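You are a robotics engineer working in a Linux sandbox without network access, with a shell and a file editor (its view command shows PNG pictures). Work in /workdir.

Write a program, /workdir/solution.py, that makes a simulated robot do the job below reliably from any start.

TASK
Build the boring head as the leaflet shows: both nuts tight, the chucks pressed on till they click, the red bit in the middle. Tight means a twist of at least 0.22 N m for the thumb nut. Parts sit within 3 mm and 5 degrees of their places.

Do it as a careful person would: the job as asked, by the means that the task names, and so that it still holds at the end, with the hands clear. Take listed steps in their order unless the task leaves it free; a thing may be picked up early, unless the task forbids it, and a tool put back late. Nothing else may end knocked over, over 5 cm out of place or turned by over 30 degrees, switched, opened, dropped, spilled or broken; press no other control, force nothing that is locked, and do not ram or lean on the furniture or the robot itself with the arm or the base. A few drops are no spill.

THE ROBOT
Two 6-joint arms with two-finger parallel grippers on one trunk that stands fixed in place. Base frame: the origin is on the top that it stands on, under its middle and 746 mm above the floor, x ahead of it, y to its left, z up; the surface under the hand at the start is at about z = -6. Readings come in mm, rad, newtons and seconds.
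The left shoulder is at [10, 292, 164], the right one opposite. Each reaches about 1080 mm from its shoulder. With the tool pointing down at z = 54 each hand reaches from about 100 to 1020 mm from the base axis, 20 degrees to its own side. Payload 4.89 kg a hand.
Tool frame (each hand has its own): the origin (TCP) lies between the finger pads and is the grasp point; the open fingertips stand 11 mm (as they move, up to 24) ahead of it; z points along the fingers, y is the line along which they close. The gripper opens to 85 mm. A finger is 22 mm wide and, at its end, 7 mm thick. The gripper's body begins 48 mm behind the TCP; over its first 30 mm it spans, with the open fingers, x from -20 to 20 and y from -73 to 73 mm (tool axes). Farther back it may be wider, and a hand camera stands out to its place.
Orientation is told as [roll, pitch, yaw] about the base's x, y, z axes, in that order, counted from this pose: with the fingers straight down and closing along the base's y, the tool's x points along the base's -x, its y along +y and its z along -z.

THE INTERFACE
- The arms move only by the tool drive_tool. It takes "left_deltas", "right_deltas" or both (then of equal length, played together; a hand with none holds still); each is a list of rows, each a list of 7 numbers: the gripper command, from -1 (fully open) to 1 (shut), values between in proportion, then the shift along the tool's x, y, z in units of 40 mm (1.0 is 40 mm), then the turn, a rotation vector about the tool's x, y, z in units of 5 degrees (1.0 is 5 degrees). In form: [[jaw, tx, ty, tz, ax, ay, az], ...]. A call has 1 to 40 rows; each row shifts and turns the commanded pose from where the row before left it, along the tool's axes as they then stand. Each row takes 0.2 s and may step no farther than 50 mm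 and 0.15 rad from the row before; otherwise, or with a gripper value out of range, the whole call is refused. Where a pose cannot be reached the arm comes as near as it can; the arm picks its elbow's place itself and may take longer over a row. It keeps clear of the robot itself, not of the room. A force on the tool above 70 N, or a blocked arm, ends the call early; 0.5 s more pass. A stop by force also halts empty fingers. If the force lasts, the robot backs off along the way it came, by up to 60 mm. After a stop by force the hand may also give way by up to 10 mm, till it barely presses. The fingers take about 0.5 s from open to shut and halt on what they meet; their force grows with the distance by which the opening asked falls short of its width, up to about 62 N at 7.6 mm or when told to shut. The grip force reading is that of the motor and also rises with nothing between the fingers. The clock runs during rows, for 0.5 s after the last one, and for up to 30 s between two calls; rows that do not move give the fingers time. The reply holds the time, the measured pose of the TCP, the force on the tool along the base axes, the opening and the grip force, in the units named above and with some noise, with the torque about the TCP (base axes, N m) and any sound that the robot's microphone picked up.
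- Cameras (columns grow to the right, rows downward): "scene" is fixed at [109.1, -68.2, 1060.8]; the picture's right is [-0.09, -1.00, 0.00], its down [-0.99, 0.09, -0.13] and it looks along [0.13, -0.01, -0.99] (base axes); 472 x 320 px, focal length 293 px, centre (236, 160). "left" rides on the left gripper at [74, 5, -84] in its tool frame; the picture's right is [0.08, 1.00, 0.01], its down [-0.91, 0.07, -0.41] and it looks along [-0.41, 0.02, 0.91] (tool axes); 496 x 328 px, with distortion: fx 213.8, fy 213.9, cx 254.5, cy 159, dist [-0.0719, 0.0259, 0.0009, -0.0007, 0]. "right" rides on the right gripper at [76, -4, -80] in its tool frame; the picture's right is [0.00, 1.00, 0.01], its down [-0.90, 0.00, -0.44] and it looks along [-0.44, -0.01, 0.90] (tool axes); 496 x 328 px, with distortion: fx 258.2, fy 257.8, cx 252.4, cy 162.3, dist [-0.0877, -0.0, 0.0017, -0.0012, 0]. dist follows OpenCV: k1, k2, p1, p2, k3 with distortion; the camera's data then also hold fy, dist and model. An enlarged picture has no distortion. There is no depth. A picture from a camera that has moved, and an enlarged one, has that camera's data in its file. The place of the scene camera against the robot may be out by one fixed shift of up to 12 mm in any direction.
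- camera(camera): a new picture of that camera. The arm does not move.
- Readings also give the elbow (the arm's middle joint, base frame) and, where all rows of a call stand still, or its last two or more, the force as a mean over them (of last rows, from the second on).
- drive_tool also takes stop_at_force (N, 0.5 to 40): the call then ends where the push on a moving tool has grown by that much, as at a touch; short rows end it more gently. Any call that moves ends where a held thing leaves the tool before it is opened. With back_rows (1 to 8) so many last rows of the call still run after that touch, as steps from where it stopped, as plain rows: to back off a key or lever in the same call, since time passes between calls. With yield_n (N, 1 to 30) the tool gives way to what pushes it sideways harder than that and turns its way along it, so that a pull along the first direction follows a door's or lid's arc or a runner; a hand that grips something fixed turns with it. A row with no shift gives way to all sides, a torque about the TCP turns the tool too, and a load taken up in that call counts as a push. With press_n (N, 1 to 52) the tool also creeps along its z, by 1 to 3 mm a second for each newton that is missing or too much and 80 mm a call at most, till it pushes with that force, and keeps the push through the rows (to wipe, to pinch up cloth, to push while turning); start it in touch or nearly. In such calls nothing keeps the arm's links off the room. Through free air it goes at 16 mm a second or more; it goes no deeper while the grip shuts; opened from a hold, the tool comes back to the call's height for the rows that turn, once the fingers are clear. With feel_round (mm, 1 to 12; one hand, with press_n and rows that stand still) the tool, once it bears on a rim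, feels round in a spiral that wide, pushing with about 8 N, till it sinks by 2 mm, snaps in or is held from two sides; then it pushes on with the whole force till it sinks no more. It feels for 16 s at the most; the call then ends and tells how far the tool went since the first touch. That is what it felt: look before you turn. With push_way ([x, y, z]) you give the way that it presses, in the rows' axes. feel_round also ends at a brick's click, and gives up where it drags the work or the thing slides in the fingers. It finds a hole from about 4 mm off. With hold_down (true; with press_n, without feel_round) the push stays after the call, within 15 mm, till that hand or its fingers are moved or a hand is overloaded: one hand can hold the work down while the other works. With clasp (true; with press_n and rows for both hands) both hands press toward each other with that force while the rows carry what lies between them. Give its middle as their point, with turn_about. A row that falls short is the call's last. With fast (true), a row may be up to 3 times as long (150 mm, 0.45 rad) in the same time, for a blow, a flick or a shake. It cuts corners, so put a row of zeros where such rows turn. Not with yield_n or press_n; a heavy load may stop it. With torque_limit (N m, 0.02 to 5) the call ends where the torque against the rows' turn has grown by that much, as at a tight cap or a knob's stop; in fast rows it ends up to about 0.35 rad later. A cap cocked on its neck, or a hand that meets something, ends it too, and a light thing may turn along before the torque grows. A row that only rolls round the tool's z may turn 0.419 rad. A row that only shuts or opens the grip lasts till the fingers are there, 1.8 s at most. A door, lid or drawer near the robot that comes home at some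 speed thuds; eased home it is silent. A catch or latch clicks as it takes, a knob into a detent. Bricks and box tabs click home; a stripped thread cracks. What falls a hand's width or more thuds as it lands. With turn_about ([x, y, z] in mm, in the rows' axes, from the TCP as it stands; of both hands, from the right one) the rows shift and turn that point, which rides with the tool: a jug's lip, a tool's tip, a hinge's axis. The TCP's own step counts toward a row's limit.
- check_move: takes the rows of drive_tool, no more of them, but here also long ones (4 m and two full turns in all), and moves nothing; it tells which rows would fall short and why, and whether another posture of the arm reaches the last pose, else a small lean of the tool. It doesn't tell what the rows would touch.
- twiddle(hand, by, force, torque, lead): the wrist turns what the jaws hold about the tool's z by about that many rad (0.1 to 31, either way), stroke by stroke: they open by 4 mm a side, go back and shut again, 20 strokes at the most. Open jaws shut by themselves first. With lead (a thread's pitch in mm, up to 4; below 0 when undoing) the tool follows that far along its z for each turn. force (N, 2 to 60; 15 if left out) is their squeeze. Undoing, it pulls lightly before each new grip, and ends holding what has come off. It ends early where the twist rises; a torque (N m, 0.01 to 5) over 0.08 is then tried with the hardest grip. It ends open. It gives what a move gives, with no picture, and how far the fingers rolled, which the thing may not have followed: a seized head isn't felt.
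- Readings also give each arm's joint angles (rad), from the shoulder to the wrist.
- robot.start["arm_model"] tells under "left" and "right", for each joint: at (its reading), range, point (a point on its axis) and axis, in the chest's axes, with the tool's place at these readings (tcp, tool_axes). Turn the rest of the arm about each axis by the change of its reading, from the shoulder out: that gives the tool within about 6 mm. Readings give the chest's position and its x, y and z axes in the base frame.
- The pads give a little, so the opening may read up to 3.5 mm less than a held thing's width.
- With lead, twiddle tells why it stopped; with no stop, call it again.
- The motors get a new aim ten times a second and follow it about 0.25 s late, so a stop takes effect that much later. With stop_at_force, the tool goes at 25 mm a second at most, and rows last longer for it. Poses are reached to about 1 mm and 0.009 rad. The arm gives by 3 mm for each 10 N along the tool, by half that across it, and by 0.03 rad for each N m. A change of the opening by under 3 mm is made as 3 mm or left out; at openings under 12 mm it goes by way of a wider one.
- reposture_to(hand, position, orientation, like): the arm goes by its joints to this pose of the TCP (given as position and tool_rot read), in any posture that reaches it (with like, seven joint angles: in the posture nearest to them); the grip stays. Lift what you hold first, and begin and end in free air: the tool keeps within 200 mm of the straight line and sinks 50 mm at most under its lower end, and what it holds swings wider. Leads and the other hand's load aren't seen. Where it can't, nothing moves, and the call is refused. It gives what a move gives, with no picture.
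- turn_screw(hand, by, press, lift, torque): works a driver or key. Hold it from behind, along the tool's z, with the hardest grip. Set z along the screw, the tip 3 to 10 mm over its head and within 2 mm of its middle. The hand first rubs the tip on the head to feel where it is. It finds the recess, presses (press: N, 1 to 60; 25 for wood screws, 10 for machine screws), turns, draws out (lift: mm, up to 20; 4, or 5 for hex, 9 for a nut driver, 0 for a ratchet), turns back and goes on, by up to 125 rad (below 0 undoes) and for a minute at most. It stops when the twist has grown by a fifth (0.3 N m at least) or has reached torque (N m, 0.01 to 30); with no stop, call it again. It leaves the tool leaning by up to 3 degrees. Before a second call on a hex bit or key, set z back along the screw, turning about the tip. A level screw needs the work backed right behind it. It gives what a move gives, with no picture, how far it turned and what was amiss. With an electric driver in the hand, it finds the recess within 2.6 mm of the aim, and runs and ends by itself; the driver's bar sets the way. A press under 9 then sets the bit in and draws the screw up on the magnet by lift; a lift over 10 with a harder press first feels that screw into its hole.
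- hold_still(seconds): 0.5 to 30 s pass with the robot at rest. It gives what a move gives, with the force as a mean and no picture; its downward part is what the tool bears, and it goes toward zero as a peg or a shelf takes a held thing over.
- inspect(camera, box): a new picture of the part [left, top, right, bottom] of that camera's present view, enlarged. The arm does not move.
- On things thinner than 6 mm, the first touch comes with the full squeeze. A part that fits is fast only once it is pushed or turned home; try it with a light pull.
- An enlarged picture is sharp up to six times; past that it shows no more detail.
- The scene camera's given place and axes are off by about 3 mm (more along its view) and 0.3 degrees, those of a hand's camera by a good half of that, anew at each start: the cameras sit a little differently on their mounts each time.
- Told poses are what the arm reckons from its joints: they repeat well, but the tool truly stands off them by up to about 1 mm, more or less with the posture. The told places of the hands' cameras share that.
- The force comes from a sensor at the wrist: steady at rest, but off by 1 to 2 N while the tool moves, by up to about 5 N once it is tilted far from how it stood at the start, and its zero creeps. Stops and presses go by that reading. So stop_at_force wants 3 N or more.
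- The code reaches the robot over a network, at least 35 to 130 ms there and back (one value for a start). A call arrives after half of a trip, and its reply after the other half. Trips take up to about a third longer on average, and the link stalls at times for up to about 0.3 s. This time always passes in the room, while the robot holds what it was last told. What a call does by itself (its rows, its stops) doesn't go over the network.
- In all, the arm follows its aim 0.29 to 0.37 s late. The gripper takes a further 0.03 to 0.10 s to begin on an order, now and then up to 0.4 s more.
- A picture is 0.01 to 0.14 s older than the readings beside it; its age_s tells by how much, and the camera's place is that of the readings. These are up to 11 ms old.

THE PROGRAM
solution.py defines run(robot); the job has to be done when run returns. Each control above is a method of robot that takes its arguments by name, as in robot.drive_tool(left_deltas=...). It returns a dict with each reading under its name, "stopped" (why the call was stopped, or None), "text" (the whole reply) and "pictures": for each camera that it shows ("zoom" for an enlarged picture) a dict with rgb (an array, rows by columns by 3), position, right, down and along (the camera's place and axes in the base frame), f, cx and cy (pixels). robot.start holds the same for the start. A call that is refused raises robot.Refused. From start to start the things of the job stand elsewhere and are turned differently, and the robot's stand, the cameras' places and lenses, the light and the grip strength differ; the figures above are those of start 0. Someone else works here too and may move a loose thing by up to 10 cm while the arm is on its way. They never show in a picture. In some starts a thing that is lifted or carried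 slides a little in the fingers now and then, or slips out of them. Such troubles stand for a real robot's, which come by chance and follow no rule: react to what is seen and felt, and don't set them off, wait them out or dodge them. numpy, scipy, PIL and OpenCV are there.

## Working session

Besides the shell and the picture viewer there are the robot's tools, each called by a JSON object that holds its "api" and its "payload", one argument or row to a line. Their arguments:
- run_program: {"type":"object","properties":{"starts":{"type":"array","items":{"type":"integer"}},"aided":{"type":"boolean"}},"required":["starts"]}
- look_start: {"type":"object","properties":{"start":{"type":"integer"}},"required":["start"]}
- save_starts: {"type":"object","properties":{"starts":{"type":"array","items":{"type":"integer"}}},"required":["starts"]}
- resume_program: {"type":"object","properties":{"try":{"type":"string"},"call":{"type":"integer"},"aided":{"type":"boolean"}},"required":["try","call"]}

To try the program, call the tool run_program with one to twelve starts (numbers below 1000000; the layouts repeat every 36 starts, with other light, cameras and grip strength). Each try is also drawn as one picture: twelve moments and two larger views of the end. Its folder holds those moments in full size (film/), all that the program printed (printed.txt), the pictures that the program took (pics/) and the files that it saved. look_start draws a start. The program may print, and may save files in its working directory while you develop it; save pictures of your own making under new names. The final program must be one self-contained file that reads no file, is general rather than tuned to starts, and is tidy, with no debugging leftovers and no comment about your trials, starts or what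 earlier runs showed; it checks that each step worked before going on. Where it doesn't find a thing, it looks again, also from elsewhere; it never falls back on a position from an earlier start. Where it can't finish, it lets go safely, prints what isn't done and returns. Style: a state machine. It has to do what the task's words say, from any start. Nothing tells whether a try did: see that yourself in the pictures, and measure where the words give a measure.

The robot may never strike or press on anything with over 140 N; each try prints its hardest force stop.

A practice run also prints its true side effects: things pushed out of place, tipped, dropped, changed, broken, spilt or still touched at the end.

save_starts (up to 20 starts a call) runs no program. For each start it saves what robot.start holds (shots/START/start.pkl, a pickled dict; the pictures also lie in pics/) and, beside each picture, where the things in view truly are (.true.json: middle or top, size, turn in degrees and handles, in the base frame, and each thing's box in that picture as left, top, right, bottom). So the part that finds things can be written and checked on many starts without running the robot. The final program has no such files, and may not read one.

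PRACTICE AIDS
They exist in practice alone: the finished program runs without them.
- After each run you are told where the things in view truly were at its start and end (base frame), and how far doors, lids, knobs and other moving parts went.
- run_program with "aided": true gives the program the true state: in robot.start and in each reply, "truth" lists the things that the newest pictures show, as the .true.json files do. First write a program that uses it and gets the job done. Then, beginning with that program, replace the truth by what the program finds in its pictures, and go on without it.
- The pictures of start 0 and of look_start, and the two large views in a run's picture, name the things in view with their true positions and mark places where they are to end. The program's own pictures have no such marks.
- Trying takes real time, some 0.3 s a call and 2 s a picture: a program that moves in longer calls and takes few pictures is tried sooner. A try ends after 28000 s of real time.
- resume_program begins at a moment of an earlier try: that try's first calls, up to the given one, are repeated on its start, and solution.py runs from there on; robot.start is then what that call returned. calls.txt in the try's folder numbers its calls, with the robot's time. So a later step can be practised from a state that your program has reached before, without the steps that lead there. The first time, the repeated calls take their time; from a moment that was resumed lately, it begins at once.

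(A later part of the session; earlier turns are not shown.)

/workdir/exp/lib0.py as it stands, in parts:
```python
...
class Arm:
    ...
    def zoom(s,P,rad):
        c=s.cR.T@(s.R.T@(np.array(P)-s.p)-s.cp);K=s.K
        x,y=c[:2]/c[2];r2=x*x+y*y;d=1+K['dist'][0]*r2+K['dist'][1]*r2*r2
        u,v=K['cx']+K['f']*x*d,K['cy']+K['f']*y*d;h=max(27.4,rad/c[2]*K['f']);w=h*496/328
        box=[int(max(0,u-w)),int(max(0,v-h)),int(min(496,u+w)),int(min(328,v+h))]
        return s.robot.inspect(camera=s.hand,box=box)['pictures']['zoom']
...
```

{"api": "run_program", "payload": {
  "starts": [184,185,186,187,188,189,190,191,192,193,194,195]
}}

```text
start 184: the program ran to its end; ended at 1908 s after 898 calls; force stops 0; side effects: none; picture: runs/040_start184/film.png
truly, at the start (base frame, mm): ball bearing middle [401.0, -195.0, -2.0], turned -74.0 degrees; geared spindle middle [121.0, 125.0, 25.0], turned -98.0 degrees; ball bearing middle [158.0, 218.0, -2.0], turned -35.0 degrees; geared spindle middle [41.0, 195.0, 25.0], turned 24.0 degrees; ball bearing middle [415.0, 212.0, -2.0], turned -156.0 degrees; geared spindle middle [363.0, 125.0, 25.0], turned 39.0 degrees; black dowel bit middle [301.0, -428.0, 33.0], turned -87.0 degrees; red dowel bit middle [296.0, -344.0, 33.0], turned -87.0 degrees; black dowel bit middle [298.0, -386.0, 33.0], turned -87.0 degrees; gear cover middle [380.0, -25.0, 7.0], turned 96.0 degrees; thick washer middle [290.0, -243.0, 22.0], turned -87.0 degrees; thick washer middle [293.0, -309.0, 15.0], turned -81.0 degrees; quick chuck middle [115.0, -177.0, 2.0], turned 18.0 degrees; quick chuck middle [139.0, -51.0, 2.0], turned -11.0 degrees; quick chuck middle [382.0, -345.0, 2.0], turned -176.0 degrees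; thumb nut middle [387.0, -283.0, 0.0], turned -170.0 degrees
truly, at the end (base frame, mm): ball bearing middle [233.0, -108.0, 23.0], turned -90.0 degrees; ball bearing middle [228.0, -24.0, 23.0], turned -159.0 degrees; geared spindle middle [231.0, -66.0, 51.0], turned -20.0 degrees; black dowel bit middle [228.0, -24.0, 126.0], turned -59.0 degrees; red dowel bit middle [231.0, -66.0, 126.0], turned 6.0 degrees; black dowel bit middle [233.0, -109.0, 126.0], turned 36.0 degrees; gear cover middle [231.0, -66.0, 39.0], turned 93.0 degrees; thick washer middle [236.0, -159.0, 57.0], turned -84.0 degrees; thick washer middle [226.0, 28.0, 57.0], turned 13.0 degrees; quick chuck middle [231.0, -66.0, 86.0], turned -78.0 degrees; quick chuck middle [233.0, -108.0, 86.0], turned 56.0 degrees; quick chuck middle [228.0, -24.0, 86.0], turned 41.0 degrees; thumb nut middle [225.0, 27.0, 68.0], turned -46.0 degrees; thumb nut middle [236.0, -159.0, 68.0], turned -56.0 degrees
The bearing at -42 mm is seated.
The bearing at +0 mm is seated.
The bearing at +42 mm is seated.
The spindle at +42 mm is seated.
The spindle at +0 mm is seated.
The spindle at -42 mm is seated.
The cover at +0 mm is seated.
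The washer at -93 mm is seated.
The washer at +93 mm is seated.
The nut at -93 mm is seated.
The nut at +93 mm is seated.
The chuck at -42 mm is seated.
The chuck at +0 mm is seated.
INSERT: the chuck has slipped from the fingers
PICK: the chuck has slipped from the fingers
The chuck at +42 mm is seated.
The black bit at -42 mm is seated.
The red bit at +0 mm is seated.
The black bit at +42 mm is seated.

start 185: the program ran to its end; ended at 1573 s after 774 calls; force stops 0; side effects: none; picture: runs/040_start185/film.png
truly, at the start (base frame, mm): geared spindle middle [214.0, 252.0, 26.0], turned -94.0 degrees; geared spindle middle [159.0, 157.0, 26.0], turned -138.0 degrees; geared spindle middle [445.0, 164.0, 26.0], turned 29.0 degrees; black dowel bit middle [323.0, -317.0, 34.0], turned -93.0 degrees; red dowel bit middle [318.0, -403.0, 34.0], turned -93.0 degrees; black dowel bit middle [321.0, -360.0, 34.0], turned -93.0 degrees; gear cover middle [443.0, -80.0, 8.0], turned 136.0 degrees; thick washer middle [330.0, -216.0, 24.0], turned -91.0 degrees; thick washer middle [328.0, -268.0, 23.0], turned -89.0 degrees; quick chuck middle [412.0, -265.0, 3.0], turned -50.0 degrees; quick chuck middle [186.0, -267.0, 3.0], turned 160.0 degrees; quick chuck middle [265.0, -334.0, 3.0], turned 62.0 degrees; thumb nut middle [186.0, 47.0, 1.0], turned 66.0 degrees; thumb nut middle [168.0, -154.0, 1.0], turned 134.0 degrees; head leaflet middle [659.0, -15.0, 121.0], turned -93.0 degrees
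truly, at the end (base frame, mm): geared spindle middle [290.0, -33.0, 53.0], turned -26.0 degrees; black dowel bit middle [287.0, -77.0, 130.0], turned -6.0 degrees; red dowel bit middle [290.0, -33.0, 130.0], turned -52.0 degrees; black dowel bit middle [293.0, 10.0, 130.0], turned -82.0 degrees; gear cover middle [289.0, -34.0, 41.0], turned 86.0 degrees; thick washer middle [285.0, -128.0, 59.0], turned -94.0 degrees; quick chuck middle [290.0, -33.0, 89.0], turned 114.0 degrees; quick chuck middle [287.0, -77.0, 89.0], turned -101.0 degrees; quick chuck middle [292.0, 10.0, 89.0], turned -119.0 degrees; thumb nut middle [284.0, -129.0, 70.0], turned -71.0 degrees; thumb nut middle [295.0, 61.0, 70.0], turned 41.0 degrees
The bearing at -43 mm is seated.
The bearing at +0 mm is seated.
The bearing at +43 mm is seated.
The spindle at +43 mm is seated.
The spindle at +0 mm is seated.
The spindle at -43 mm is seated.
The cover at +0 mm is seated.
The washer at -95 mm is seated.
The washer at +95 mm is seated.
The nut at -95 mm is seated.
The nut at +95 mm is seated.
The chuck at -43 mm is seated.
The chuck at +0 mm is seated.
The chuck at +43 mm is seated.
The black bit at -43 mm is seated.
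The red bit at +0 mm is seated.
The black bit at +43 mm is seated.

start 186: the program ran to its end; ended at 2066 s after 981 calls; force stops 0; side effects: none; picture: runs/040_start186/film.png
truly, at the start (base frame, mm): ball bearing middle [189.0, 147.0, 5.0], turned 13.0 degrees; geared spindle middle [204.0, 270.0, 30.0], turned -144.0 degrees; ball bearing middle [89.0, -36.0, 5.0], turned -71.0 degrees; geared spindle middle [421.0, 209.0, 30.0], turned 154.0 degrees; geared spindle middle [34.0, 184.0, 30.0], turned 101.0 degrees; black dowel bit middle [271.0, -247.0, 38.0], turned -96.0 degrees; red dowel bit middle [264.0, -324.0, 38.0], turned -96.0 degrees; black dowel bit middle [268.0, -285.0, 38.0], turned -96.0 degrees; gear cover middle [386.0, 13.0, 14.0], turned -94.0 degrees; thick washer middle [285.0, -153.0, 28.0], turned -96.0 degrees; thick washer middle [276.0, -198.0, 28.0], turned -96.0 degrees; quick chuck middle [442.0, 317.0, 9.0], turned -110.0 degrees; quick chuck middle [31.0, 119.0, 9.0], turned 117.0 degrees; quick chuck middle [155.0, -233.0, 9.0], turned 2.0 degrees; thumb nut middle [149.0, 77.0, 7.0], turned -171.0 degrees; thumb nut middle [230.0, -126.0, 7.0], turned -34.0 degrees
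truly, at the end (base frame, mm): geared spindle middle [249.0, 37.0, 55.0], turned 151.0 degrees; black dowel bit middle [246.0, -2.0, 124.0], turned -88.0 degrees; red dowel bit middle [249.0, 37.0, 124.0], turned -56.0 degrees; black dowel bit middle [253.0, 76.0, 124.0], turned 145.0 degrees; gear cover middle [249.0, 36.0, 43.0], turned -96.0 degrees; thick washer middle [258.0, 123.0, 60.0], turned -57.0 degrees; quick chuck middle [253.0, 76.0, 87.0], turned 39.0 degrees; quick chuck middle [245.0, -2.0, 87.0], turned -138.0 degrees; quick chuck middle [249.0, 37.0, 87.0], turned -147.0 degrees; thumb nut middle [258.0, 122.0, 70.0], turned -94.0 degrees; thumb nut middle [241.0, -49.0, 70.0], turned -175.0 degrees
The bearing at -39 mm is seated.
The bearing at +0 mm is seated.
The bearing at +39 mm is seated.
The spindle at +39 mm is seated.
The spindle at +0 mm is seated.
PICK: the spindle has slipped from the fingers
The spindle at -39 mm is seated.
The cover at +0 mm is seated.
The washer at -86 mm is seated.
The washer at +86 mm is seated.
INSERT: the nut has slipped from the fingers
The nut at -86 mm is seated.
The nut at +86 mm is seated.
LAY_DOWN: the chuck has slipped from the fingers
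The chuck at -39 mm is seated.
The chuck at +0 mm is seated.
The chuck at +39 mm is seated.
The black bit at -39 mm is seated.
The red bit at +0 mm is seated.
INSERT: the black bit has slipped from the fingers
The black bit at +39 mm is seated.

start 187: the program ran to its end; ended at 1709 s after 777 calls; force stops 0; side effects: none; picture: runs/040_start187/film.png
truly, at the start (base frame, mm): ball bearing middle [337.0, 230.0, 2.0], turned 47.0 degrees; geared spindle middle [389.0, 185.0, 28.0], turned 3.0 degrees; ball bearing middle [106.0, -232.0, 2.0], turned -100.0 degrees; geared spindle middle [174.0, 158.0, 28.0], turned 133.0 degrees; ball bearing middle [92.0, 100.0, 2.0], turned 156.0 degrees; geared spindle middle [237.0, 449.0, 28.0], turned 99.0 degrees; black dowel bit middle [369.0, -291.0, 36.0], turned -81.0 degrees; red dowel bit middle [382.0, -374.0, 36.0], turned -81.0 degrees; black dowel bit middle [376.0, -332.0, 36.0], turned -81.0 degrees; gear cover middle [418.0, -111.0, 11.0], turned -77.0 degrees; thick washer middle [353.0, -193.0, 26.0], turned -81.0 degrees; thick washer middle [360.0, -239.0, 26.0], turned -81.0 degrees; quick chuck middle [127.0, -123.0, 6.0], turned 107.0 degrees; quick chuck middle [474.0, -255.0, 6.0], turned 49.0 degrees; quick chuck middle [292.0, -172.0, 6.0], turned -179.0 degrees; thumb nut middle [365.0, 60.0, 4.0], turned -145.0 degrees
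truly, at the end (base frame, mm): ball bearing middle [267.0, 19.0, 27.0], turned -14.0 degrees; geared spindle middle [275.0, -22.0, 54.0], turned -60.0 degrees; black dowel bit middle [281.0, -63.0, 128.0], turned -71.0 degrees; red dowel bit middle [275.0, -22.0, 128.0], turned -71.0 degrees; black dowel bit middle [267.0, 19.0, 128.0], turned -56.0 degrees; gear cover middle [275.0, -22.0, 42.0], turned -81.0 degrees; thick washer middle [289.0, -114.0, 60.0], turned -87.0 degrees; quick chuck middle [281.0, -63.0, 89.0], turned -88.0 degrees; quick chuck middle [267.0, 19.0, 89.0], turned -73.0 degrees; quick chuck middle [275.0, -22.0, 89.0], turned -28.0 degrees; thumb nut middle [289.0, -113.0, 71.0], turned 124.0 degrees; thumb nut middle [259.0, 69.0, 71.0], turned 113.0 degrees
The bearing at -42 mm is seated.
The bearing at +0 mm is seated.
The bearing at +42 mm is seated.
The spindle at +42 mm is seated.
The spindle at +0 mm is seated.
The spindle at -42 mm is seated.
The cover at +0 mm is seated.
The washer at -93 mm is seated.
The washer at +93 mm is seated.
The nut at -93 mm is seated.
The nut at +93 mm is seated.
The chuck at -42 mm is seated.
The chuck at +0 mm is seated.
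The chuck at +42 mm is seated.
The black bit at -42 mm is seated.
The red bit at +0 mm is seated.
The black bit at +42 mm is seated.

start 188: the program ran to its end; ended at 1718 s after 836 calls; force stops 1, the hardest at 70 N; side effects: none; picture: runs/040_start188/film.png
truly, at the start (base frame, mm): ball bearing middle [400.0, -34.0, -2.0], turned 120.0 degrees; geared spindle middle [206.0, 300.0, 24.0], turned 4.0 degrees; ball bearing middle [220.0, 115.0, -2.0], turned -142.0 degrees; geared spindle middle [97.0, 146.0, 24.0], turned 17.0 degrees; ball bearing middle [201.0, 191.0, -2.0], turned 108.0 degrees; geared spindle middle [341.0, 51.0, 24.0], turned 67.0 degrees; black dowel bit middle [325.0, -254.0, 32.0], turned -93.0 degrees; red dowel bit middle [323.0, -295.0, 32.0], turned -93.0 degrees; black dowel bit middle [321.0, -336.0, 32.0], turned -93.0 degrees; gear cover middle [452.0, 178.0, 7.0], turned 83.0 degrees; thick washer middle [330.0, -161.0, 21.0], turned -92.0 degrees; thick washer middle [328.0, -202.0, 22.0], turned -93.0 degrees; quick chuck middle [144.0, -149.0, 2.0], turned 72.0 degrees; quick chuck middle [419.0, -260.0, 2.0], turned -47.0 degrees; quick chuck middle [168.0, 58.0, 2.0], turned -71.0 degrees; thumb nut middle [490.0, -59.0, 0.0], turned -33.0 degrees
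truly, at the end (base frame, mm): ball bearing middle [289.0, 29.0, 23.0], turned 132.0 degrees; geared spindle middle [287.0, -13.0, 50.0], turned -82.0 degrees; black dowel bit middle [287.0, -13.0, 123.0], turned -20.0 degrees; red dowel bit middle [288.0, 29.0, 123.0], turned -21.0 degrees; black dowel bit middle [291.0, 70.0, 123.0], turned 19.0 degrees; gear cover middle [288.0, 28.0, 38.0], turned 88.0 degrees; thick washer middle [292.0, 119.0, 56.0], turned -95.0 degrees; quick chuck middle [288.0, 29.0, 84.0], turned 70.0 degrees; quick chuck middle [290.0, 70.0, 84.0], turned -139.0 degrees; quick chuck middle [287.0, -13.0, 84.0], turned 65.0 degrees; thumb nut middle [284.0, -62.0, 66.0], turned -156.0 degrees; thumb nut middle [292.0, 119.0, 66.0], turned 150.0 degrees
The bearing at -41 mm is seated.
The bearing at +0 mm is seated.
The bearing at +41 mm is seated.
The spindle at +41 mm is seated.
The spindle at +0 mm is seated.
The spindle at -41 mm is seated.
The cover at +0 mm is seated.
The washer at -91 mm is seated.
The washer at +91 mm is seated.
The nut at -91 mm is seated.
The nut at +91 mm is seated.
The chuck at -41 mm is seated.
The chuck at +0 mm is seated.
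The chuck at +41 mm is seated.
The black bit at -41 mm is seated.
The red bit at +0 mm is seated.
INSERT: the black bit has slipped from the fingers
PICK: the black bit has slipped from the fingers
The black bit at +41 mm is seated.

start 189: the program ran to its end; ended at 1453 s after 734 calls; force stops 0; side effects: none; picture: runs/040_start189/film.png
truly, at the start (base frame, mm): ball bearing middle [280.0, -199.0, 0.0], turned -83.0 degrees; geared spindle middle [135.0, 166.0, 24.0], turned 131.0 degrees; ball bearing middle [264.0, 450.0, 0.0], turned 121.0 degrees; geared spindle middle [194.0, 229.0, 24.0], turned -173.0 degrees; ball bearing middle [261.0, -293.0, 0.0], turned -77.0 degrees; geared spindle middle [97.0, 291.0, 24.0], turned -53.0 degrees; gear cover middle [395.0, 256.0, 8.0], turned -94.0 degrees; thick washer middle [379.0, -177.0, 21.0], turned -82.0 degrees; thick washer middle [385.0, -219.0, 21.0], turned -82.0 degrees; quick chuck middle [494.0, -188.0, 4.0], turned 91.0 degrees; quick chuck middle [433.0, 118.0, 4.0], turned 81.0 degrees; quick chuck middle [268.0, -379.0, 4.0], turned -127.0 degrees; thumb nut middle [84.0, -39.0, 2.0], turned -31.0 degrees; thumb nut middle [127.0, -85.0, 2.0], turned -27.0 degrees; head leaflet middle [633.0, 82.0, 120.0], turned -80.0 degrees
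truly, at the end (base frame, mm): black dowel bit middle [299.0, 42.0, 112.0], turned 1.0 degrees; red dowel bit middle [304.0, 6.0, 112.0], turned -9.0 degrees; black dowel bit middle [309.0, -32.0, 112.0], turned -1.0 degrees; gear cover middle [304.0, 6.0, 36.0], turned -82.0 degrees; thick washer middle [315.0, -75.0, 52.0], turned -88.0 degrees; thick washer middle [292.0, 86.0, 52.0], turned -89.0 degrees; quick chuck middle [304.0, 5.0, 77.0], turned -113.0 degrees; quick chuck middle [309.0, -32.0, 77.0], turned -83.0 degrees; quick chuck middle [298.0, 42.0, 77.0], turned -60.0 degrees; thumb nut middle [292.0, 86.0, 61.0], turned -151.0 degrees; thumb nut middle [315.0, -75.0, 61.0], turned -159.0 degrees
The bearing at -37 mm is seated.
The bearing at +0 mm is seated.
The bearing at +37 mm is seated.
The spindle at +37 mm is seated.
The spindle at +0 mm is seated.
The spindle at -37 mm is seated.
PICK: the cover has slipped from the fingers
The cover at +0 mm is seated.
The washer at -82 mm is seated.
The washer at +82 mm is seated.
The nut at -82 mm is seated.
The nut at +82 mm is seated.
The chuck at -37 mm is seated.
The chuck at +0 mm is seated.
The chuck at +37 mm is seated.
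The black bit at -37 mm is seated.
The red bit at +0 mm is seated.
The black bit at +37 mm is seated.

start 190: the program ran to its end; ended at 1664 s after 787 calls; force stops 0; side effects: none; picture: runs/040_start190/film.png
truly, at the start (base frame, mm): ball bearing middle [334.0, 224.0, 1.0], turned 24.0 degrees; geared spindle middle [387.0, 375.0, 27.0], turned -95.0 degrees; ball bearing middle [242.0, -195.0, 1.0], turned -50.0 degrees; ball bearing middle [186.0, 204.0, 1.0], turned 78.0 degrees; geared spindle middle [124.0, 71.0, 27.0], turned 87.0 degrees; black dowel bit middle [367.0, -238.0, 35.0], turned -77.0 degrees; red dowel bit middle [376.0, -278.0, 35.0], turned -77.0 degrees; black dowel bit middle [386.0, -318.0, 35.0], turned -77.0 degrees; gear cover middle [380.0, -5.0, 10.0], turned -96.0 degrees; thick washer middle [356.0, -188.0, 25.0], turned -77.0 degrees; quick chuck middle [468.0, 3.0, 5.0], turned -30.0 degrees; quick chuck middle [76.0, 37.0, 5.0], turned -88.0 degrees; quick chuck middle [452.0, -139.0, 5.0], turned -44.0 degrees; thumb nut middle [134.0, 190.0, 3.0], turned -150.0 degrees; thumb nut middle [283.0, 375.0, 3.0], turned 35.0 degrees; head leaflet middle [579.0, 147.0, 122.0], turned -81.0 degrees
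truly, at the end (base frame, mm): geared spindle middle [265.0, -16.0, 53.0], turned -135.0 degrees; black dowel bit middle [265.0, -16.0, 126.0], turned -4.0 degrees; red dowel bit middle [256.0, 24.0, 126.0], turned -65.0 degrees; black dowel bit middle [246.0, 64.0, 126.0], turned 10.0 degrees; gear cover middle [256.0, 23.0, 41.0], turned -77.0 degrees; thick washer middle [276.0, -65.0, 59.0], turned -79.0 degrees; quick chuck middle [256.0, 24.0, 86.0], turned 110.0 degrees; quick chuck middle [265.0, -16.0, 86.0], turned 164.0 degrees; quick chuck middle [247.0, 64.0, 86.0], turned 105.0 degrees; thumb nut middle [276.0, -64.0, 69.0], turned 168.0 degrees; thumb nut middle [235.0, 113.0, 69.0], turned 7.0 degrees
The bearing at -41 mm is seated.
The bearing at +0 mm is seated.
The bearing at +41 mm is seated.
The spindle at +41 mm is seated.
The spindle at +0 mm is seated.
The spindle at -41 mm is seated.
The cover at +0 mm is seated.
The washer at -91 mm is seated.
The washer at +91 mm is seated.
The nut at -91 mm is seated.
The nut at +91 mm is seated.
The chuck at -41 mm is seated.
The chuck at +0 mm is seated.
The chuck at +41 mm is seated.
The black bit at -41 mm is seated.
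The red bit at +0 mm is seated.
The black bit at +41 mm is seated.

start 191: the program ran to its end; ended at 1872 s after 821 calls; force stops 0; side effects: none; picture: runs/040_start191/film.png
truly, at the start (base frame, mm): geared spindle middle [281.0, 311.0, 29.0], turned 177.0 degrees; ball bearing middle [198.0, -100.0, 4.0], turned 124.0 degrees; geared spindle middle [205.0, 181.0, 29.0], turned -135.0 degrees; ball bearing middle [591.0, 272.0, 4.0], turned 81.0 degrees; geared spindle middle [475.0, 311.0, 29.0], turned -78.0 degrees; black dowel bit middle [294.0, -291.0, 36.0], turned -97.0 degrees; red dowel bit middle [289.0, -329.0, 36.0], turned -97.0 degrees; black dowel bit middle [284.0, -367.0, 36.0], turned -97.0 degrees; gear cover middle [414.0, 18.0, 13.0], turned -75.0 degrees; thick washer middle [305.0, -201.0, 26.0], turned -97.0 degrees; thick washer middle [300.0, -244.0, 26.0], turned -97.0 degrees; quick chuck middle [418.0, -145.0, 8.0], turned -1.0 degrees; quick chuck middle [388.0, -232.0, 8.0], turned -128.0 degrees; thumb nut middle [450.0, 127.0, 6.0], turned -171.0 degrees; thumb nut middle [281.0, 382.0, 6.0], turned -5.0 degrees; head leaflet middle [604.0, -81.0, 137.0], turned -93.0 degrees
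truly, at the end (base frame, mm): ball bearing middle [283.0, 30.0, 27.0], turned 73.0 degrees; geared spindle middle [274.0, -45.0, 52.0], turned -155.0 degrees; black dowel bit middle [274.0, -46.0, 120.0], turned -13.0 degrees; red dowel bit middle [278.0, -7.0, 120.0], turned -45.0 degrees; black dowel bit middle [283.0, 30.0, 120.0], turned -88.0 degrees; gear cover middle [278.0, -7.0, 41.0], turned -97.0 degrees; quick chuck middle [274.0, -45.0, 83.0], turned -59.0 degrees; quick chuck middle [279.0, -7.0, 83.0], turned -106.0 degrees; quick chuck middle [283.0, 30.0, 83.0], turned 164.0 degrees; thumb nut middle [268.0, -91.0, 67.0], turned -64.0 degrees; thumb nut middle [289.0, 76.0, 67.0], turned 93.0 degrees
The bearing at -38 mm is seated.
The bearing at +0 mm is seated.
The bearing at +38 mm is seated.
INSERT: the spindle has slipped from the fingers
The spindle at +38 mm is seated.
The spindle at +0 mm is seated.
The spindle at -38 mm is seated.
The cover at +0 mm is seated.
The washer at -84 mm is seated.
The washer at +84 mm is seated.
The nut at -84 mm is seated.
The nut at +84 mm is seated.
The chuck at -38 mm is seated.
The chuck at +0 mm is seated.
PICK: the chuck has slipped from the fingers
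The chuck at +38 mm is seated.
The black bit at -38 mm is seated.
The red bit at +0 mm is seated.
The black bit at +38 mm is seated.

start 192: the program ran to its end; ended at 1731 s after 781 calls; force stops 0; side effects: none; picture: runs/040_start192/film.png
truly, at the start (base frame, mm): ball bearing middle [537.0, 143.0, -1.0], turned -48.0 degrees; geared spindle middle [522.0, 205.0, 26.0], turned -2.0 degrees; ball bearing middle [236.0, 72.0, -1.0], turned -11.0 degrees; geared spindle middle [169.0, 145.0, 26.0], turned -4.0 degrees; ball bearing middle [519.0, -11.0, -1.0], turned 33.0 degrees; geared spindle middle [133.0, 30.0, 26.0], turned -130.0 degrees; black dowel bit middle [288.0, -284.0, 34.0], turned -101.0 degrees; red dowel bit middle [271.0, -368.0, 34.0], turned -101.0 degrees; black dowel bit middle [280.0, -326.0, 34.0], turned -101.0 degrees; gear cover middle [401.0, -264.0, 9.0], turned 103.0 degrees; thick washer middle [308.0, -184.0, 24.0], turned -101.0 degrees; thick washer middle [299.0, -231.0, 24.0], turned -101.0 degrees; quick chuck middle [458.0, -30.0, 3.0], turned 54.0 degrees; quick chuck middle [388.0, 4.0, 3.0], turned 168.0 degrees; quick chuck middle [117.0, -147.0, 3.0], turned 80.0 degrees; thumb nut middle [262.0, 369.0, 1.0], turned 116.0 degrees
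truly, at the end (base frame, mm): ball bearing middle [286.0, -41.0, 25.0], turned -57.0 degrees; geared spindle middle [286.0, -41.0, 53.0], turned -70.0 degrees; ball bearing middle [303.0, 43.0, 25.0], turned 51.0 degrees; black dowel bit middle [286.0, -40.0, 128.0], turned -26.0 degrees; red dowel bit middle [294.0, 1.0, 128.0], turned -97.0 degrees; black dowel bit middle [303.0, 43.0, 128.0], turned -98.0 degrees; gear cover middle [295.0, 1.0, 41.0], turned 79.0 degrees; thick washer middle [313.0, 93.0, 59.0], turned -69.0 degrees; quick chuck middle [295.0, 1.0, 88.0], turned -75.0 degrees; quick chuck middle [286.0, -41.0, 88.0], turned 164.0 degrees; quick chuck middle [303.0, 43.0, 88.0], turned 60.0 degrees; thumb nut middle [313.0, 94.0, 70.0], turned -108.0 degrees; thumb nut middle [276.0, -91.0, 70.0], turned 52.0 degrees
The bearing at -43 mm is seated.
The bearing at +0 mm is seated.
The bearing at +43 mm is seated.
The spindle at +43 mm is seated.
The spindle at +0 mm is seated.
The spindle at -43 mm is seated.
The cover at +0 mm is seated.
The washer at -94 mm is seated.
The washer at +94 mm is seated.
The nut at -94 mm is seated.
The nut at +94 mm is seated.
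LAY_DOWN: the chuck has slipped from the fingers
The chuck at -43 mm is seated.
The chuck at +0 mm is seated.
PICK: the chuck has slipped from the fingers
PICK: the chuck has slipped from the fingers
The chuck at +43 mm is seated.
The black bit at -43 mm is seated.
The red bit at +0 mm is seated.
The black bit at +43 mm is seated.

start 193: the program ran to its end; ended at 1634 s after 738 calls; force stops 0; side effects: none; picture: runs/040_start193/film.png
truly, at the start (base frame, mm): ball bearing middle [245.0, -106.0, 2.0], turned 85.0 degrees; geared spindle middle [83.0, 170.0, 26.0], turned 151.0 degrees; ball bearing middle [174.0, 60.0, 2.0], turned 144.0 degrees; geared spindle middle [179.0, 165.0, 26.0], turned 125.0 degrees; ball bearing middle [408.0, -276.0, 2.0], turned 125.0 degrees; geared spindle middle [98.0, -7.0, 26.0], turned 149.0 degrees; black dowel bit middle [367.0, -366.0, 33.0], turned -89.0 degrees; red dowel bit middle [368.0, -404.0, 33.0], turned -89.0 degrees; black dowel bit middle [369.0, -442.0, 33.0], turned -89.0 degrees; gear cover middle [441.0, -71.0, 10.0], turned -89.0 degrees; thick washer middle [365.0, -276.0, 23.0], turned -89.0 degrees; thick washer middle [366.0, -319.0, 23.0], turned -89.0 degrees; quick chuck middle [231.0, -266.0, 6.0], turned -176.0 degrees; quick chuck middle [437.0, 148.0, 6.0], turned -167.0 degrees; quick chuck middle [136.0, -44.0, 6.0], turned 17.0 degrees; thumb nut middle [175.0, -249.0, 4.0], turned -68.0 degrees
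truly, at the end (base frame, mm): ball bearing middle [311.0, -88.0, 24.0], turned 56.0 degrees; ball bearing middle [312.0, -126.0, 24.0], turned 100.0 degrees; geared spindle middle [311.0, -88.0, 50.0], turned 159.0 degrees; ball bearing middle [311.0, -50.0, 24.0], turned -173.0 degrees; black dowel bit middle [313.0, -125.0, 116.0], turned -87.0 degrees; red dowel bit middle [311.0, -87.0, 116.0], turned 18.0 degrees; black dowel bit middle [311.0, -49.0, 116.0], turned -58.0 degrees; gear cover middle [311.0, -87.0, 39.0], turned -89.0 degrees; thick washer middle [313.0, -171.0, 55.0], turned -59.0 degrees; thick washer middle [310.0, -4.0, 55.0], turned 19.0 degrees; quick chuck middle [311.0, -88.0, 80.0], turned 24.0 degrees; quick chuck middle [311.0, -50.0, 80.0], turned -82.0 degrees; quick chuck middle [312.0, -125.0, 80.0], turned 90.0 degrees; thumb nut middle [309.0, -5.0, 64.0], turned 82.0 degrees; thumb nut middle [313.0, -171.0, 64.0], turned -36.0 degrees
The bearing at -38 mm is seated.
The bearing at +0 mm is seated.
The bearing at +38 mm is seated.
The spindle at +38 mm is seated.
The spindle at +0 mm is seated.
EXAMINE: the left hand did not get where it was sent (stopped in row 30 (left hand): the arm was blocked (arm near the robot's body); the commanded pose is now the measured one)
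The spindle at -38 mm is seated.
The cover at +0 mm is seated.
The washer at -84 mm is seated.
The washer at +84 mm is seated.
The nut at -84 mm is seated.
The nut at +84 mm is seated.
The chuck at -38 mm is seated.
The chuck at +0 mm is seated.
The chuck at +38 mm is seated.
The black bit at -38 mm is seated.
The red bit at +0 mm is seated.
The black bit at +38 mm is seated.

start 194: the program ran to its end; ended at 1680 s after 794 calls; force stops 0; side effects: none; picture: runs/040_start194/film.png
truly, at the start (base frame, mm): ball bearing middle [6.0, 266.0, 0.0], turned 11.0 degrees; geared spindle middle [361.0, 340.0, 10.0], turned -144.0 degrees; ball bearing middle [424.0, -88.0, 0.0], turned 105.0 degrees; geared spindle middle [185.0, 127.0, 26.0], turned 168.0 degrees; ball bearing middle [387.0, 241.0, 0.0], turned 137.0 degrees; geared spindle middle [4.0, 107.0, 26.0], turned -85.0 degrees; black dowel bit middle [402.0, -320.0, 33.0], turned -77.0 degrees; red dowel bit middle [384.0, -243.0, 33.0], turned -77.0 degrees; black dowel bit middle [393.0, -281.0, 33.0], turned -77.0 degrees; gear cover middle [374.0, 78.0, 9.0], turned -102.0 degrees; thick washer middle [371.0, -149.0, 23.0], turned -71.0 degrees; thick washer middle [373.0, -194.0, 23.0], turned -77.0 degrees; quick chuck middle [227.0, -122.0, 4.0], turned -174.0 degrees; quick chuck middle [98.0, -58.0, 4.0], turned -24.0 degrees; quick chuck middle [344.0, -255.0, 4.0], turned 97.0 degrees; thumb nut middle [479.0, -49.0, 2.0], turned -134.0 degrees
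truly, at the end (base frame, mm): ball bearing middle [282.0, -20.0, 24.0], turned 104.0 degrees; black dowel bit middle [264.0, 58.0, 120.0], turned -50.0 degrees; red dowel bit middle [273.0, 19.0, 120.0], turned -49.0 degrees; black dowel bit middle [282.0, -20.0, 120.0], turned -65.0 degrees; gear cover middle [273.0, 19.0, 39.0], turned -77.0 degrees; thick washer middle [292.0, -67.0, 56.0], turned -57.0 degrees; quick chuck middle [273.0, 19.0, 83.0], turned 140.0 degrees; quick chuck middle [282.0, -20.0, 83.0], turned 87.0 degrees; quick chuck middle [264.0, 58.0, 83.0], turned 158.0 degrees; thumb nut middle [253.0, 104.0, 66.0], turned 84.0 degrees; thumb nut middle [292.0, -66.0, 66.0], turned 29.0 degrees
The bearing at -40 mm is seated.
The bearing at +0 mm is seated.
The bearing at +40 mm is seated.
The spindle at +40 mm is seated.
The spindle at +0 mm is seated.
The spindle at -40 mm is seated.
The cover at +0 mm is seated.
The washer at -88 mm is seated.
The washer at +88 mm is seated.
The nut at -88 mm is seated.
The nut at +88 mm is seated.
The chuck at -40 mm is seated.
The chuck at +0 mm is seated.
The chuck at +40 mm is seated.
The black bit at -40 mm is seated.
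The red bit at +0 mm is seated.
The black bit at +40 mm is seated.

start 195: the program ran to its end; ended at 1694 s after 788 calls; force stops 0; side effects: none; picture: runs/040_start195/film.png
truly, at the start (base frame, mm): ball bearing middle [218.0, 2.0, 5.0], turned -173.0 degrees; geared spindle middle [392.0, 26.0, 30.0], turned -3.0 degrees; ball bearing middle [120.0, -118.0, 5.0], turned -126.0 degrees; geared spindle middle [135.0, 38.0, 30.0], turned -116.0 degrees; ball bearing middle [195.0, 93.0, 5.0], turned 94.0 degrees; geared spindle middle [202.0, 252.0, 30.0], turned 155.0 degrees; gear cover middle [444.0, -166.0, 13.0], turned 102.0 degrees; quick chuck middle [479.0, 245.0, 9.0], turned -18.0 degrees; quick chuck middle [103.0, -257.0, 9.0], turned -6.0 degrees; thumb nut middle [182.0, -268.0, 7.0], turned 69.0 degrees; thumb nut middle [361.0, -161.0, 7.0], turned 106.0 degrees; head leaflet middle [635.0, -150.0, 128.0], turned -82.0 degrees
truly, at the end (base frame, mm): geared spindle middle [289.0, -27.0, 54.0], turned 11.0 degrees; red dowel bit middle [289.0, -66.0, 123.0], turned 0.0 degrees; black dowel bit middle [289.0, -28.0, 123.0], turned -90.0 degrees; gear cover middle [289.0, -66.0, 43.0], turned 90.0 degrees; quick chuck middle [289.0, -106.0, 86.0], turned 61.0 degrees; quick chuck middle [289.0, -67.0, 86.0], turned 121.0 degrees; quick chuck middle [289.0, -27.0, 86.0], turned -157.0 degrees; thumb nut middle [289.0, 19.0, 69.0], turned -178.0 degrees; thumb nut middle [289.0, -153.0, 69.0], turned 137.0 degrees
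The bearing at -39 mm is seated.
The bearing at +0 mm is seated.
The bearing at +39 mm is seated.
The spindle at +39 mm is seated.
PICK: the fingers met something over the spindle
The spindle at +0 mm is seated.
The spindle at -39 mm is seated.
The cover at +0 mm is seated.
The washer at -86 mm is seated.
The washer at +86 mm is seated.
The nut at -86 mm is seated.
The nut at +86 mm is seated.
The chuck at -39 mm is seated.
The chuck at +0 mm is seated.
The chuck at +39 mm is seated.
The black bit at -39 mm is seated.
The red bit at +0 mm is seated.
The black bit at +39 mm is seated.
```

```bash
cd /workdir && ls runs/040_start195 runs/040_start195/film; grep -vE "s (drive_tool|check_move|inspect|camera|twiddle)$" runs/040_start188/calls.txt | cut -c1-220 | grep -v "as much as was asked" | head -40; python3 - <<'E'
import cv2,glob,numpy as np
T=[]
for d in sorted(glob.glob('/workdir/runs/040_*')):
    f=sorted(glob.glob(d+'/pics/*zoom.png'),key=lambda s:int(s.split('/')[-1].split('_')[0]))[-1]
    print(d,f[-14:],sorted(x.split('/')[-1] for x in glob.glob(d+'/film/*'))[-3:],cv2.imread(d+'/film.png').shape)
E
```

```text
runs/040_start195:
calls.txt
film
film.png
pics
printed.txt
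solution.py

runs/040_start195/film:
00_0s.png
01_73s.png
02_113s.png
03_198s.png
04_279s.png
05_391s.png
06_487s.png
07_669s.png
08_1039s.png
09_1293s.png
10_1527s.png
11_1694s.png
/workdir/runs/040_start184 s/953_zoom.png ['09_1441s.png', '10_1685s.png', '11_1908s.png'] (1000, 1280, 3)
/workdir/runs/040_start185 s/826_zoom.png ['09_1154s.png', '10_1348s.png', '11_1573s.png'] (1000, 1280, 3)
/workdir/runs/040_start186 /1039_zoom.png ['09_1435s.png', '10_1779s.png', '11_2066s.png'] (1000, 1280, 3)
/workdir/runs/040_start187 s/829_zoom.png ['09_1247s.png', '10_1463s.png', '11_1709s.png'] (1000, 1280, 3)
/workdir/runs/040_start188 s/889_zoom.png ['09_1306s.png', '10_1527s.png', '11_1718s.png'] (1000, 1280, 3)
/workdir/runs/040_start189 s/781_zoom.png ['09_1176s.png', '10_1310s.png', '11_1453s.png'] (1000, 1280, 3)
/workdir/runs/040_start190 s/839_zoom.png ['09_1280s.png', '10_1494s.png', '11_1664s.png'] (1000, 1280, 3)
/workdir/runs/040_start191 s/875_zoom.png ['09_1372s.png', '10_1619s.png', '11_1872s.png'] (1000, 1280, 3)
/workdir/runs/040_start192 s/834_zoom.png ['09_1296s.png', '10_1522s.png', '11_1731s.png'] (1000, 1280, 3)
/workdir/runs/040_start193 s/790_zoom.png ['09_1255s.png', '10_1470s.png', '11_1634s.png'] (1000, 1280, 3)
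/workdir/runs/040_start194 s/846_zoom.png ['09_1251s.png', '10_1464s.png', '11_1680s.png'] (1000, 1280, 3)
/workdir/runs/040_start195 s/839_zoom.png ['09_1293s.png', '10_1527s.png', '11_1694s.png'] (1000, 1280, 3)
```

View /workdir/runs/040_start195/film.png

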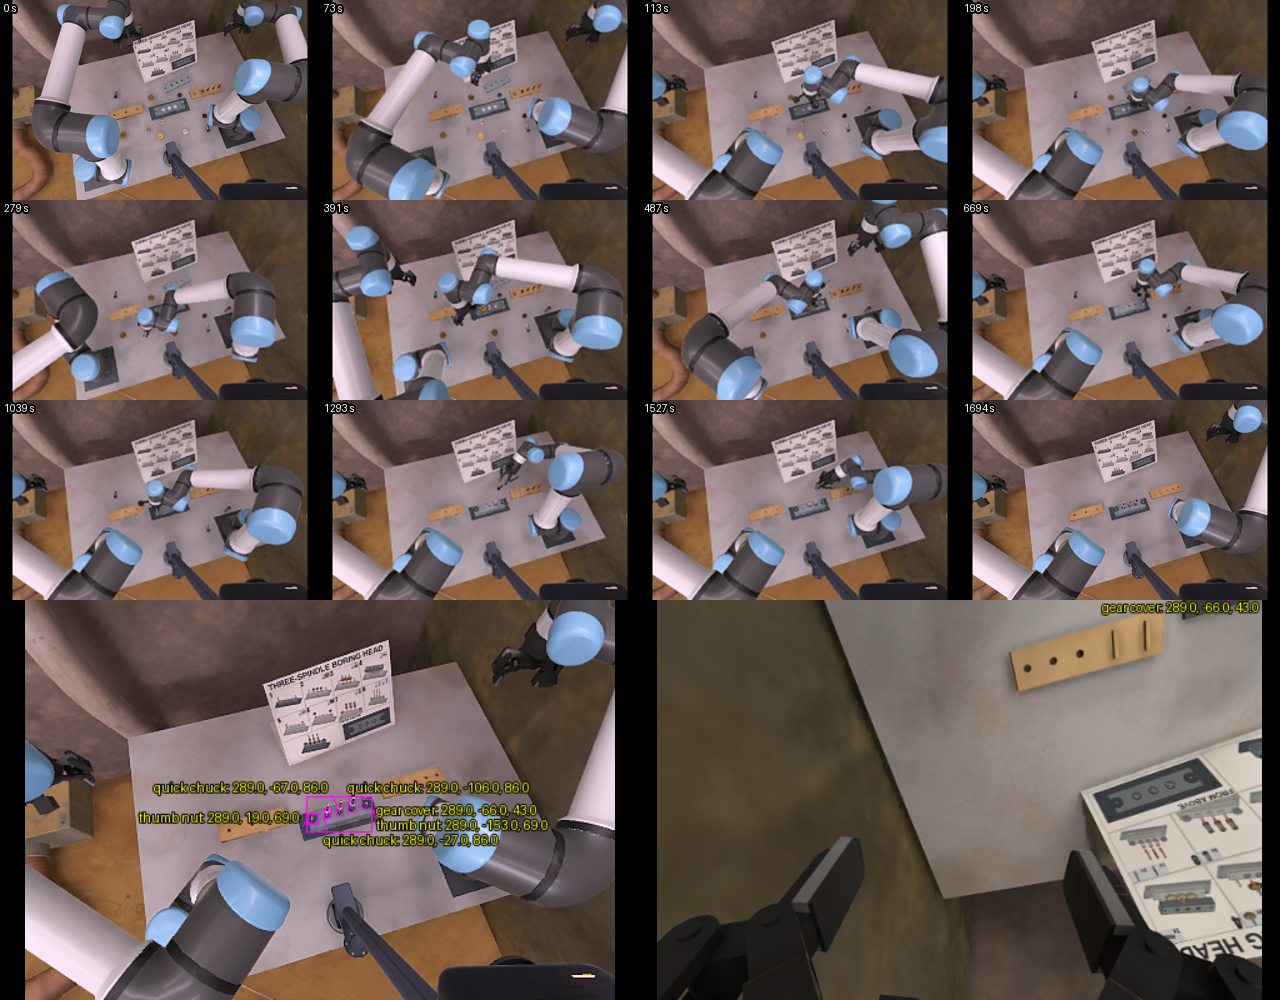

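```bash
cd /workdir && cat > tools/ends.py <<'E'
import cv2,glob,sys,numpy as np
T=[]
for d in sorted(glob.glob(f'/workdir/runs/{sys.argv[1]}_*')):
    f=sorted(glob.glob(d+'/pics/*zoom.png'),key=lambda s:int(s.split('/')[-1].split('_')[0]))[-1]
    im=cv2.resize(cv2.imread(f),(400,264));cv2.putText(im,d.split('start')[1],(5,20),0,.7,(0,255,255),2);T.append(im)
while len(T)%4:T.append(0*T[0])
cv2.imwrite(f'/workdir/out/ends_{sys.argv[1]}.png',np.vstack([np.hstack(T[i:i+4]) for i in range(0,len(T),4)]))
E
python3 tools/ends.py 040; tail -5 runs/040_start188/calls.txt; awk '{print $4}' runs/040_start188/calls.txt | sort | uniq -c; grep -l "force stop\|passed its limit" runs/0[23]*/printed.txt; grep -h -B3 "passed its limit" runs/02[5-9]*/printed.txt runs/03*/printed.txt | cut -c1-220 | tail -50
```

```text
832 1710.7 s drive_tool
833 1710.9 s inspect
834 1712.0 s drive_tool
835 1712.3 s check_move
836 1718.2 s drive_tool
      2 camera
    202 check_move
    466 drive_tool
    160 inspect
      6 twiddle
runs/020_start16/printed.txt
runs/020_start8/printed.txt
runs/021_start11/printed.txt
runs/022_start15/printed.txt
runs/022_start16/printed.txt
runs/025_start24/printed.txt
runs/025_start27/printed.txt
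runs/025_start28/printed.txt
runs/025_start31/printed.txt
runs/027_start35/printed.txt
runs/028_start84/printed.txt
runs/032_start78/printed.txt
runs/033_start127/printed.txt
   foot-home spindle [0.2 0.6 0.5]
504s #315 >FASTEN r spindle
  #319 dr stop_4 p[ 246.3 -173.1   67.6] F[-1 -1 -1] o23.5 TOUCH 
  #321 dr press52 p[ 246.6 -173.1   67.5] F[ 0 -1  1] o9.7 the force on the tool passed its limit at 81 N (the readings are from after the stop) 
--
   foot-home spindle [0.1 0.3 1.5]
406s #257 >FASTEN l spindle
  #261 dr stop_4 p[214.6 115.   65.5] F[1 0 0] o23.8 TOUCH 
  #263 dr press52 p[214.8 114.8  65.6] F[-1  0  3] o10.5 the force on the tool passed its limit at 97 N (the readings are from after the stop) 
--
   PLAN 2 (22, 1.1, 0, 0) o35 lean0 skew0
782s #506 >PICK r washer
  #507 dr stop_5 p[ 327.  -262.5   48.6] F[0 0 2] o35.3  
  #508 dr  p[ 326.7 -262.6   48.9] F[0 0 1] o20.5 the force on the tool passed its limit at 70 N (the readings are from after the stop) 
--
   PLAN 8 (22, 4, 15, 2) o37 lean22 skew0
596s #383 >PICK r washer
  #384 dr stop_5 p[ 313.9 -162.1   48.1] F[-1  0  0] o37.5  
  #385 dr  p[ 314.6 -162.6   50.4] F[0 1 0] o22.9 the force on the tool passed its limit at 70 N (the readings are from after the stop) 
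--
   foot-home bearing [0.3 0.4 1.9]
379s #220 >FASTEN r bearing
  #224 dr stop_4 p[ 265.3 -134.3   51.5] F[1 1 1] o0.0 TOUCH 
  #226 dr press52 p[ 265.4 -134.5   49.2] F[1 1 2] o0.0 the force on the tool passed its limit at 99 N (the readings are from after the stop) 
--
  #252 dr press22 p[ 261.4 -138.2   72.9] F[-1  0 21] o9.2  
   foot-home spindle [0.8 0.6 2.9]
439s #254 >FASTEN r spindle
  #258 dr stop_4 p[ 266.  -134.2   61. ] F[1 1 1] o23.6 the force on the tool passed its limit at 70 N (the readings are from after the stop) 
--
  #586 dr stop_5 p[ 308.2 -184.5   45.4] F[1 1 0] o37.2  
912s #588 >INSERT r washer
  #592 dr stop_7 p[276.6 -91.1 101.1] F[ 0  1 -2] o22.8 TOUCH 
  #593 dr press10 p[275.7 -91.5  80.8] F[1 1 1] o22.8 the force on the tool passed its limit at 70 N (the readings are from after the stop) 
--
2049s #977 >PICK r chuck
  #978 dr stop_5 p[ 79.8 -95.3  20. ] F[ 0  1 -1] o33.6  
2055s #980 >LAY_DOWN r chuck
  #983 dr stop_4 p[ 163.5 -104.5   20.2] F[ 0  1 -2] o17.5 the force on the tool passed its limit at 70 N (the readings are from after the stop) 
--
   foot-home bearing [ 0.  -0.6  1.7]
200s #123 >FASTEN l bearing
  #127 dr stop_4 p[246.7  -2.8  60.8] F[0 0 1] o0.0 TOUCH 
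  #129 dr press52 p[246.7  -3.4  59. ] F[0 0 2] o0.0 the force on the tool passed its limit at 70 N (the readings are from after the stop) 
--
   foot-home bearing [0.4 0.4 0.8]
293s #155 >FASTEN r bearing
  #159 dr stop_4 p[ 269.3 -200.8   52.6] F[1 0 1] o0.0 TOUCH 
  #161 dr press52 p[ 269.  -200.7   50.9] F[-1  0  2] o0.0 the force on the tool passed its limit at 96 N (the readings are from after the stop) 
```

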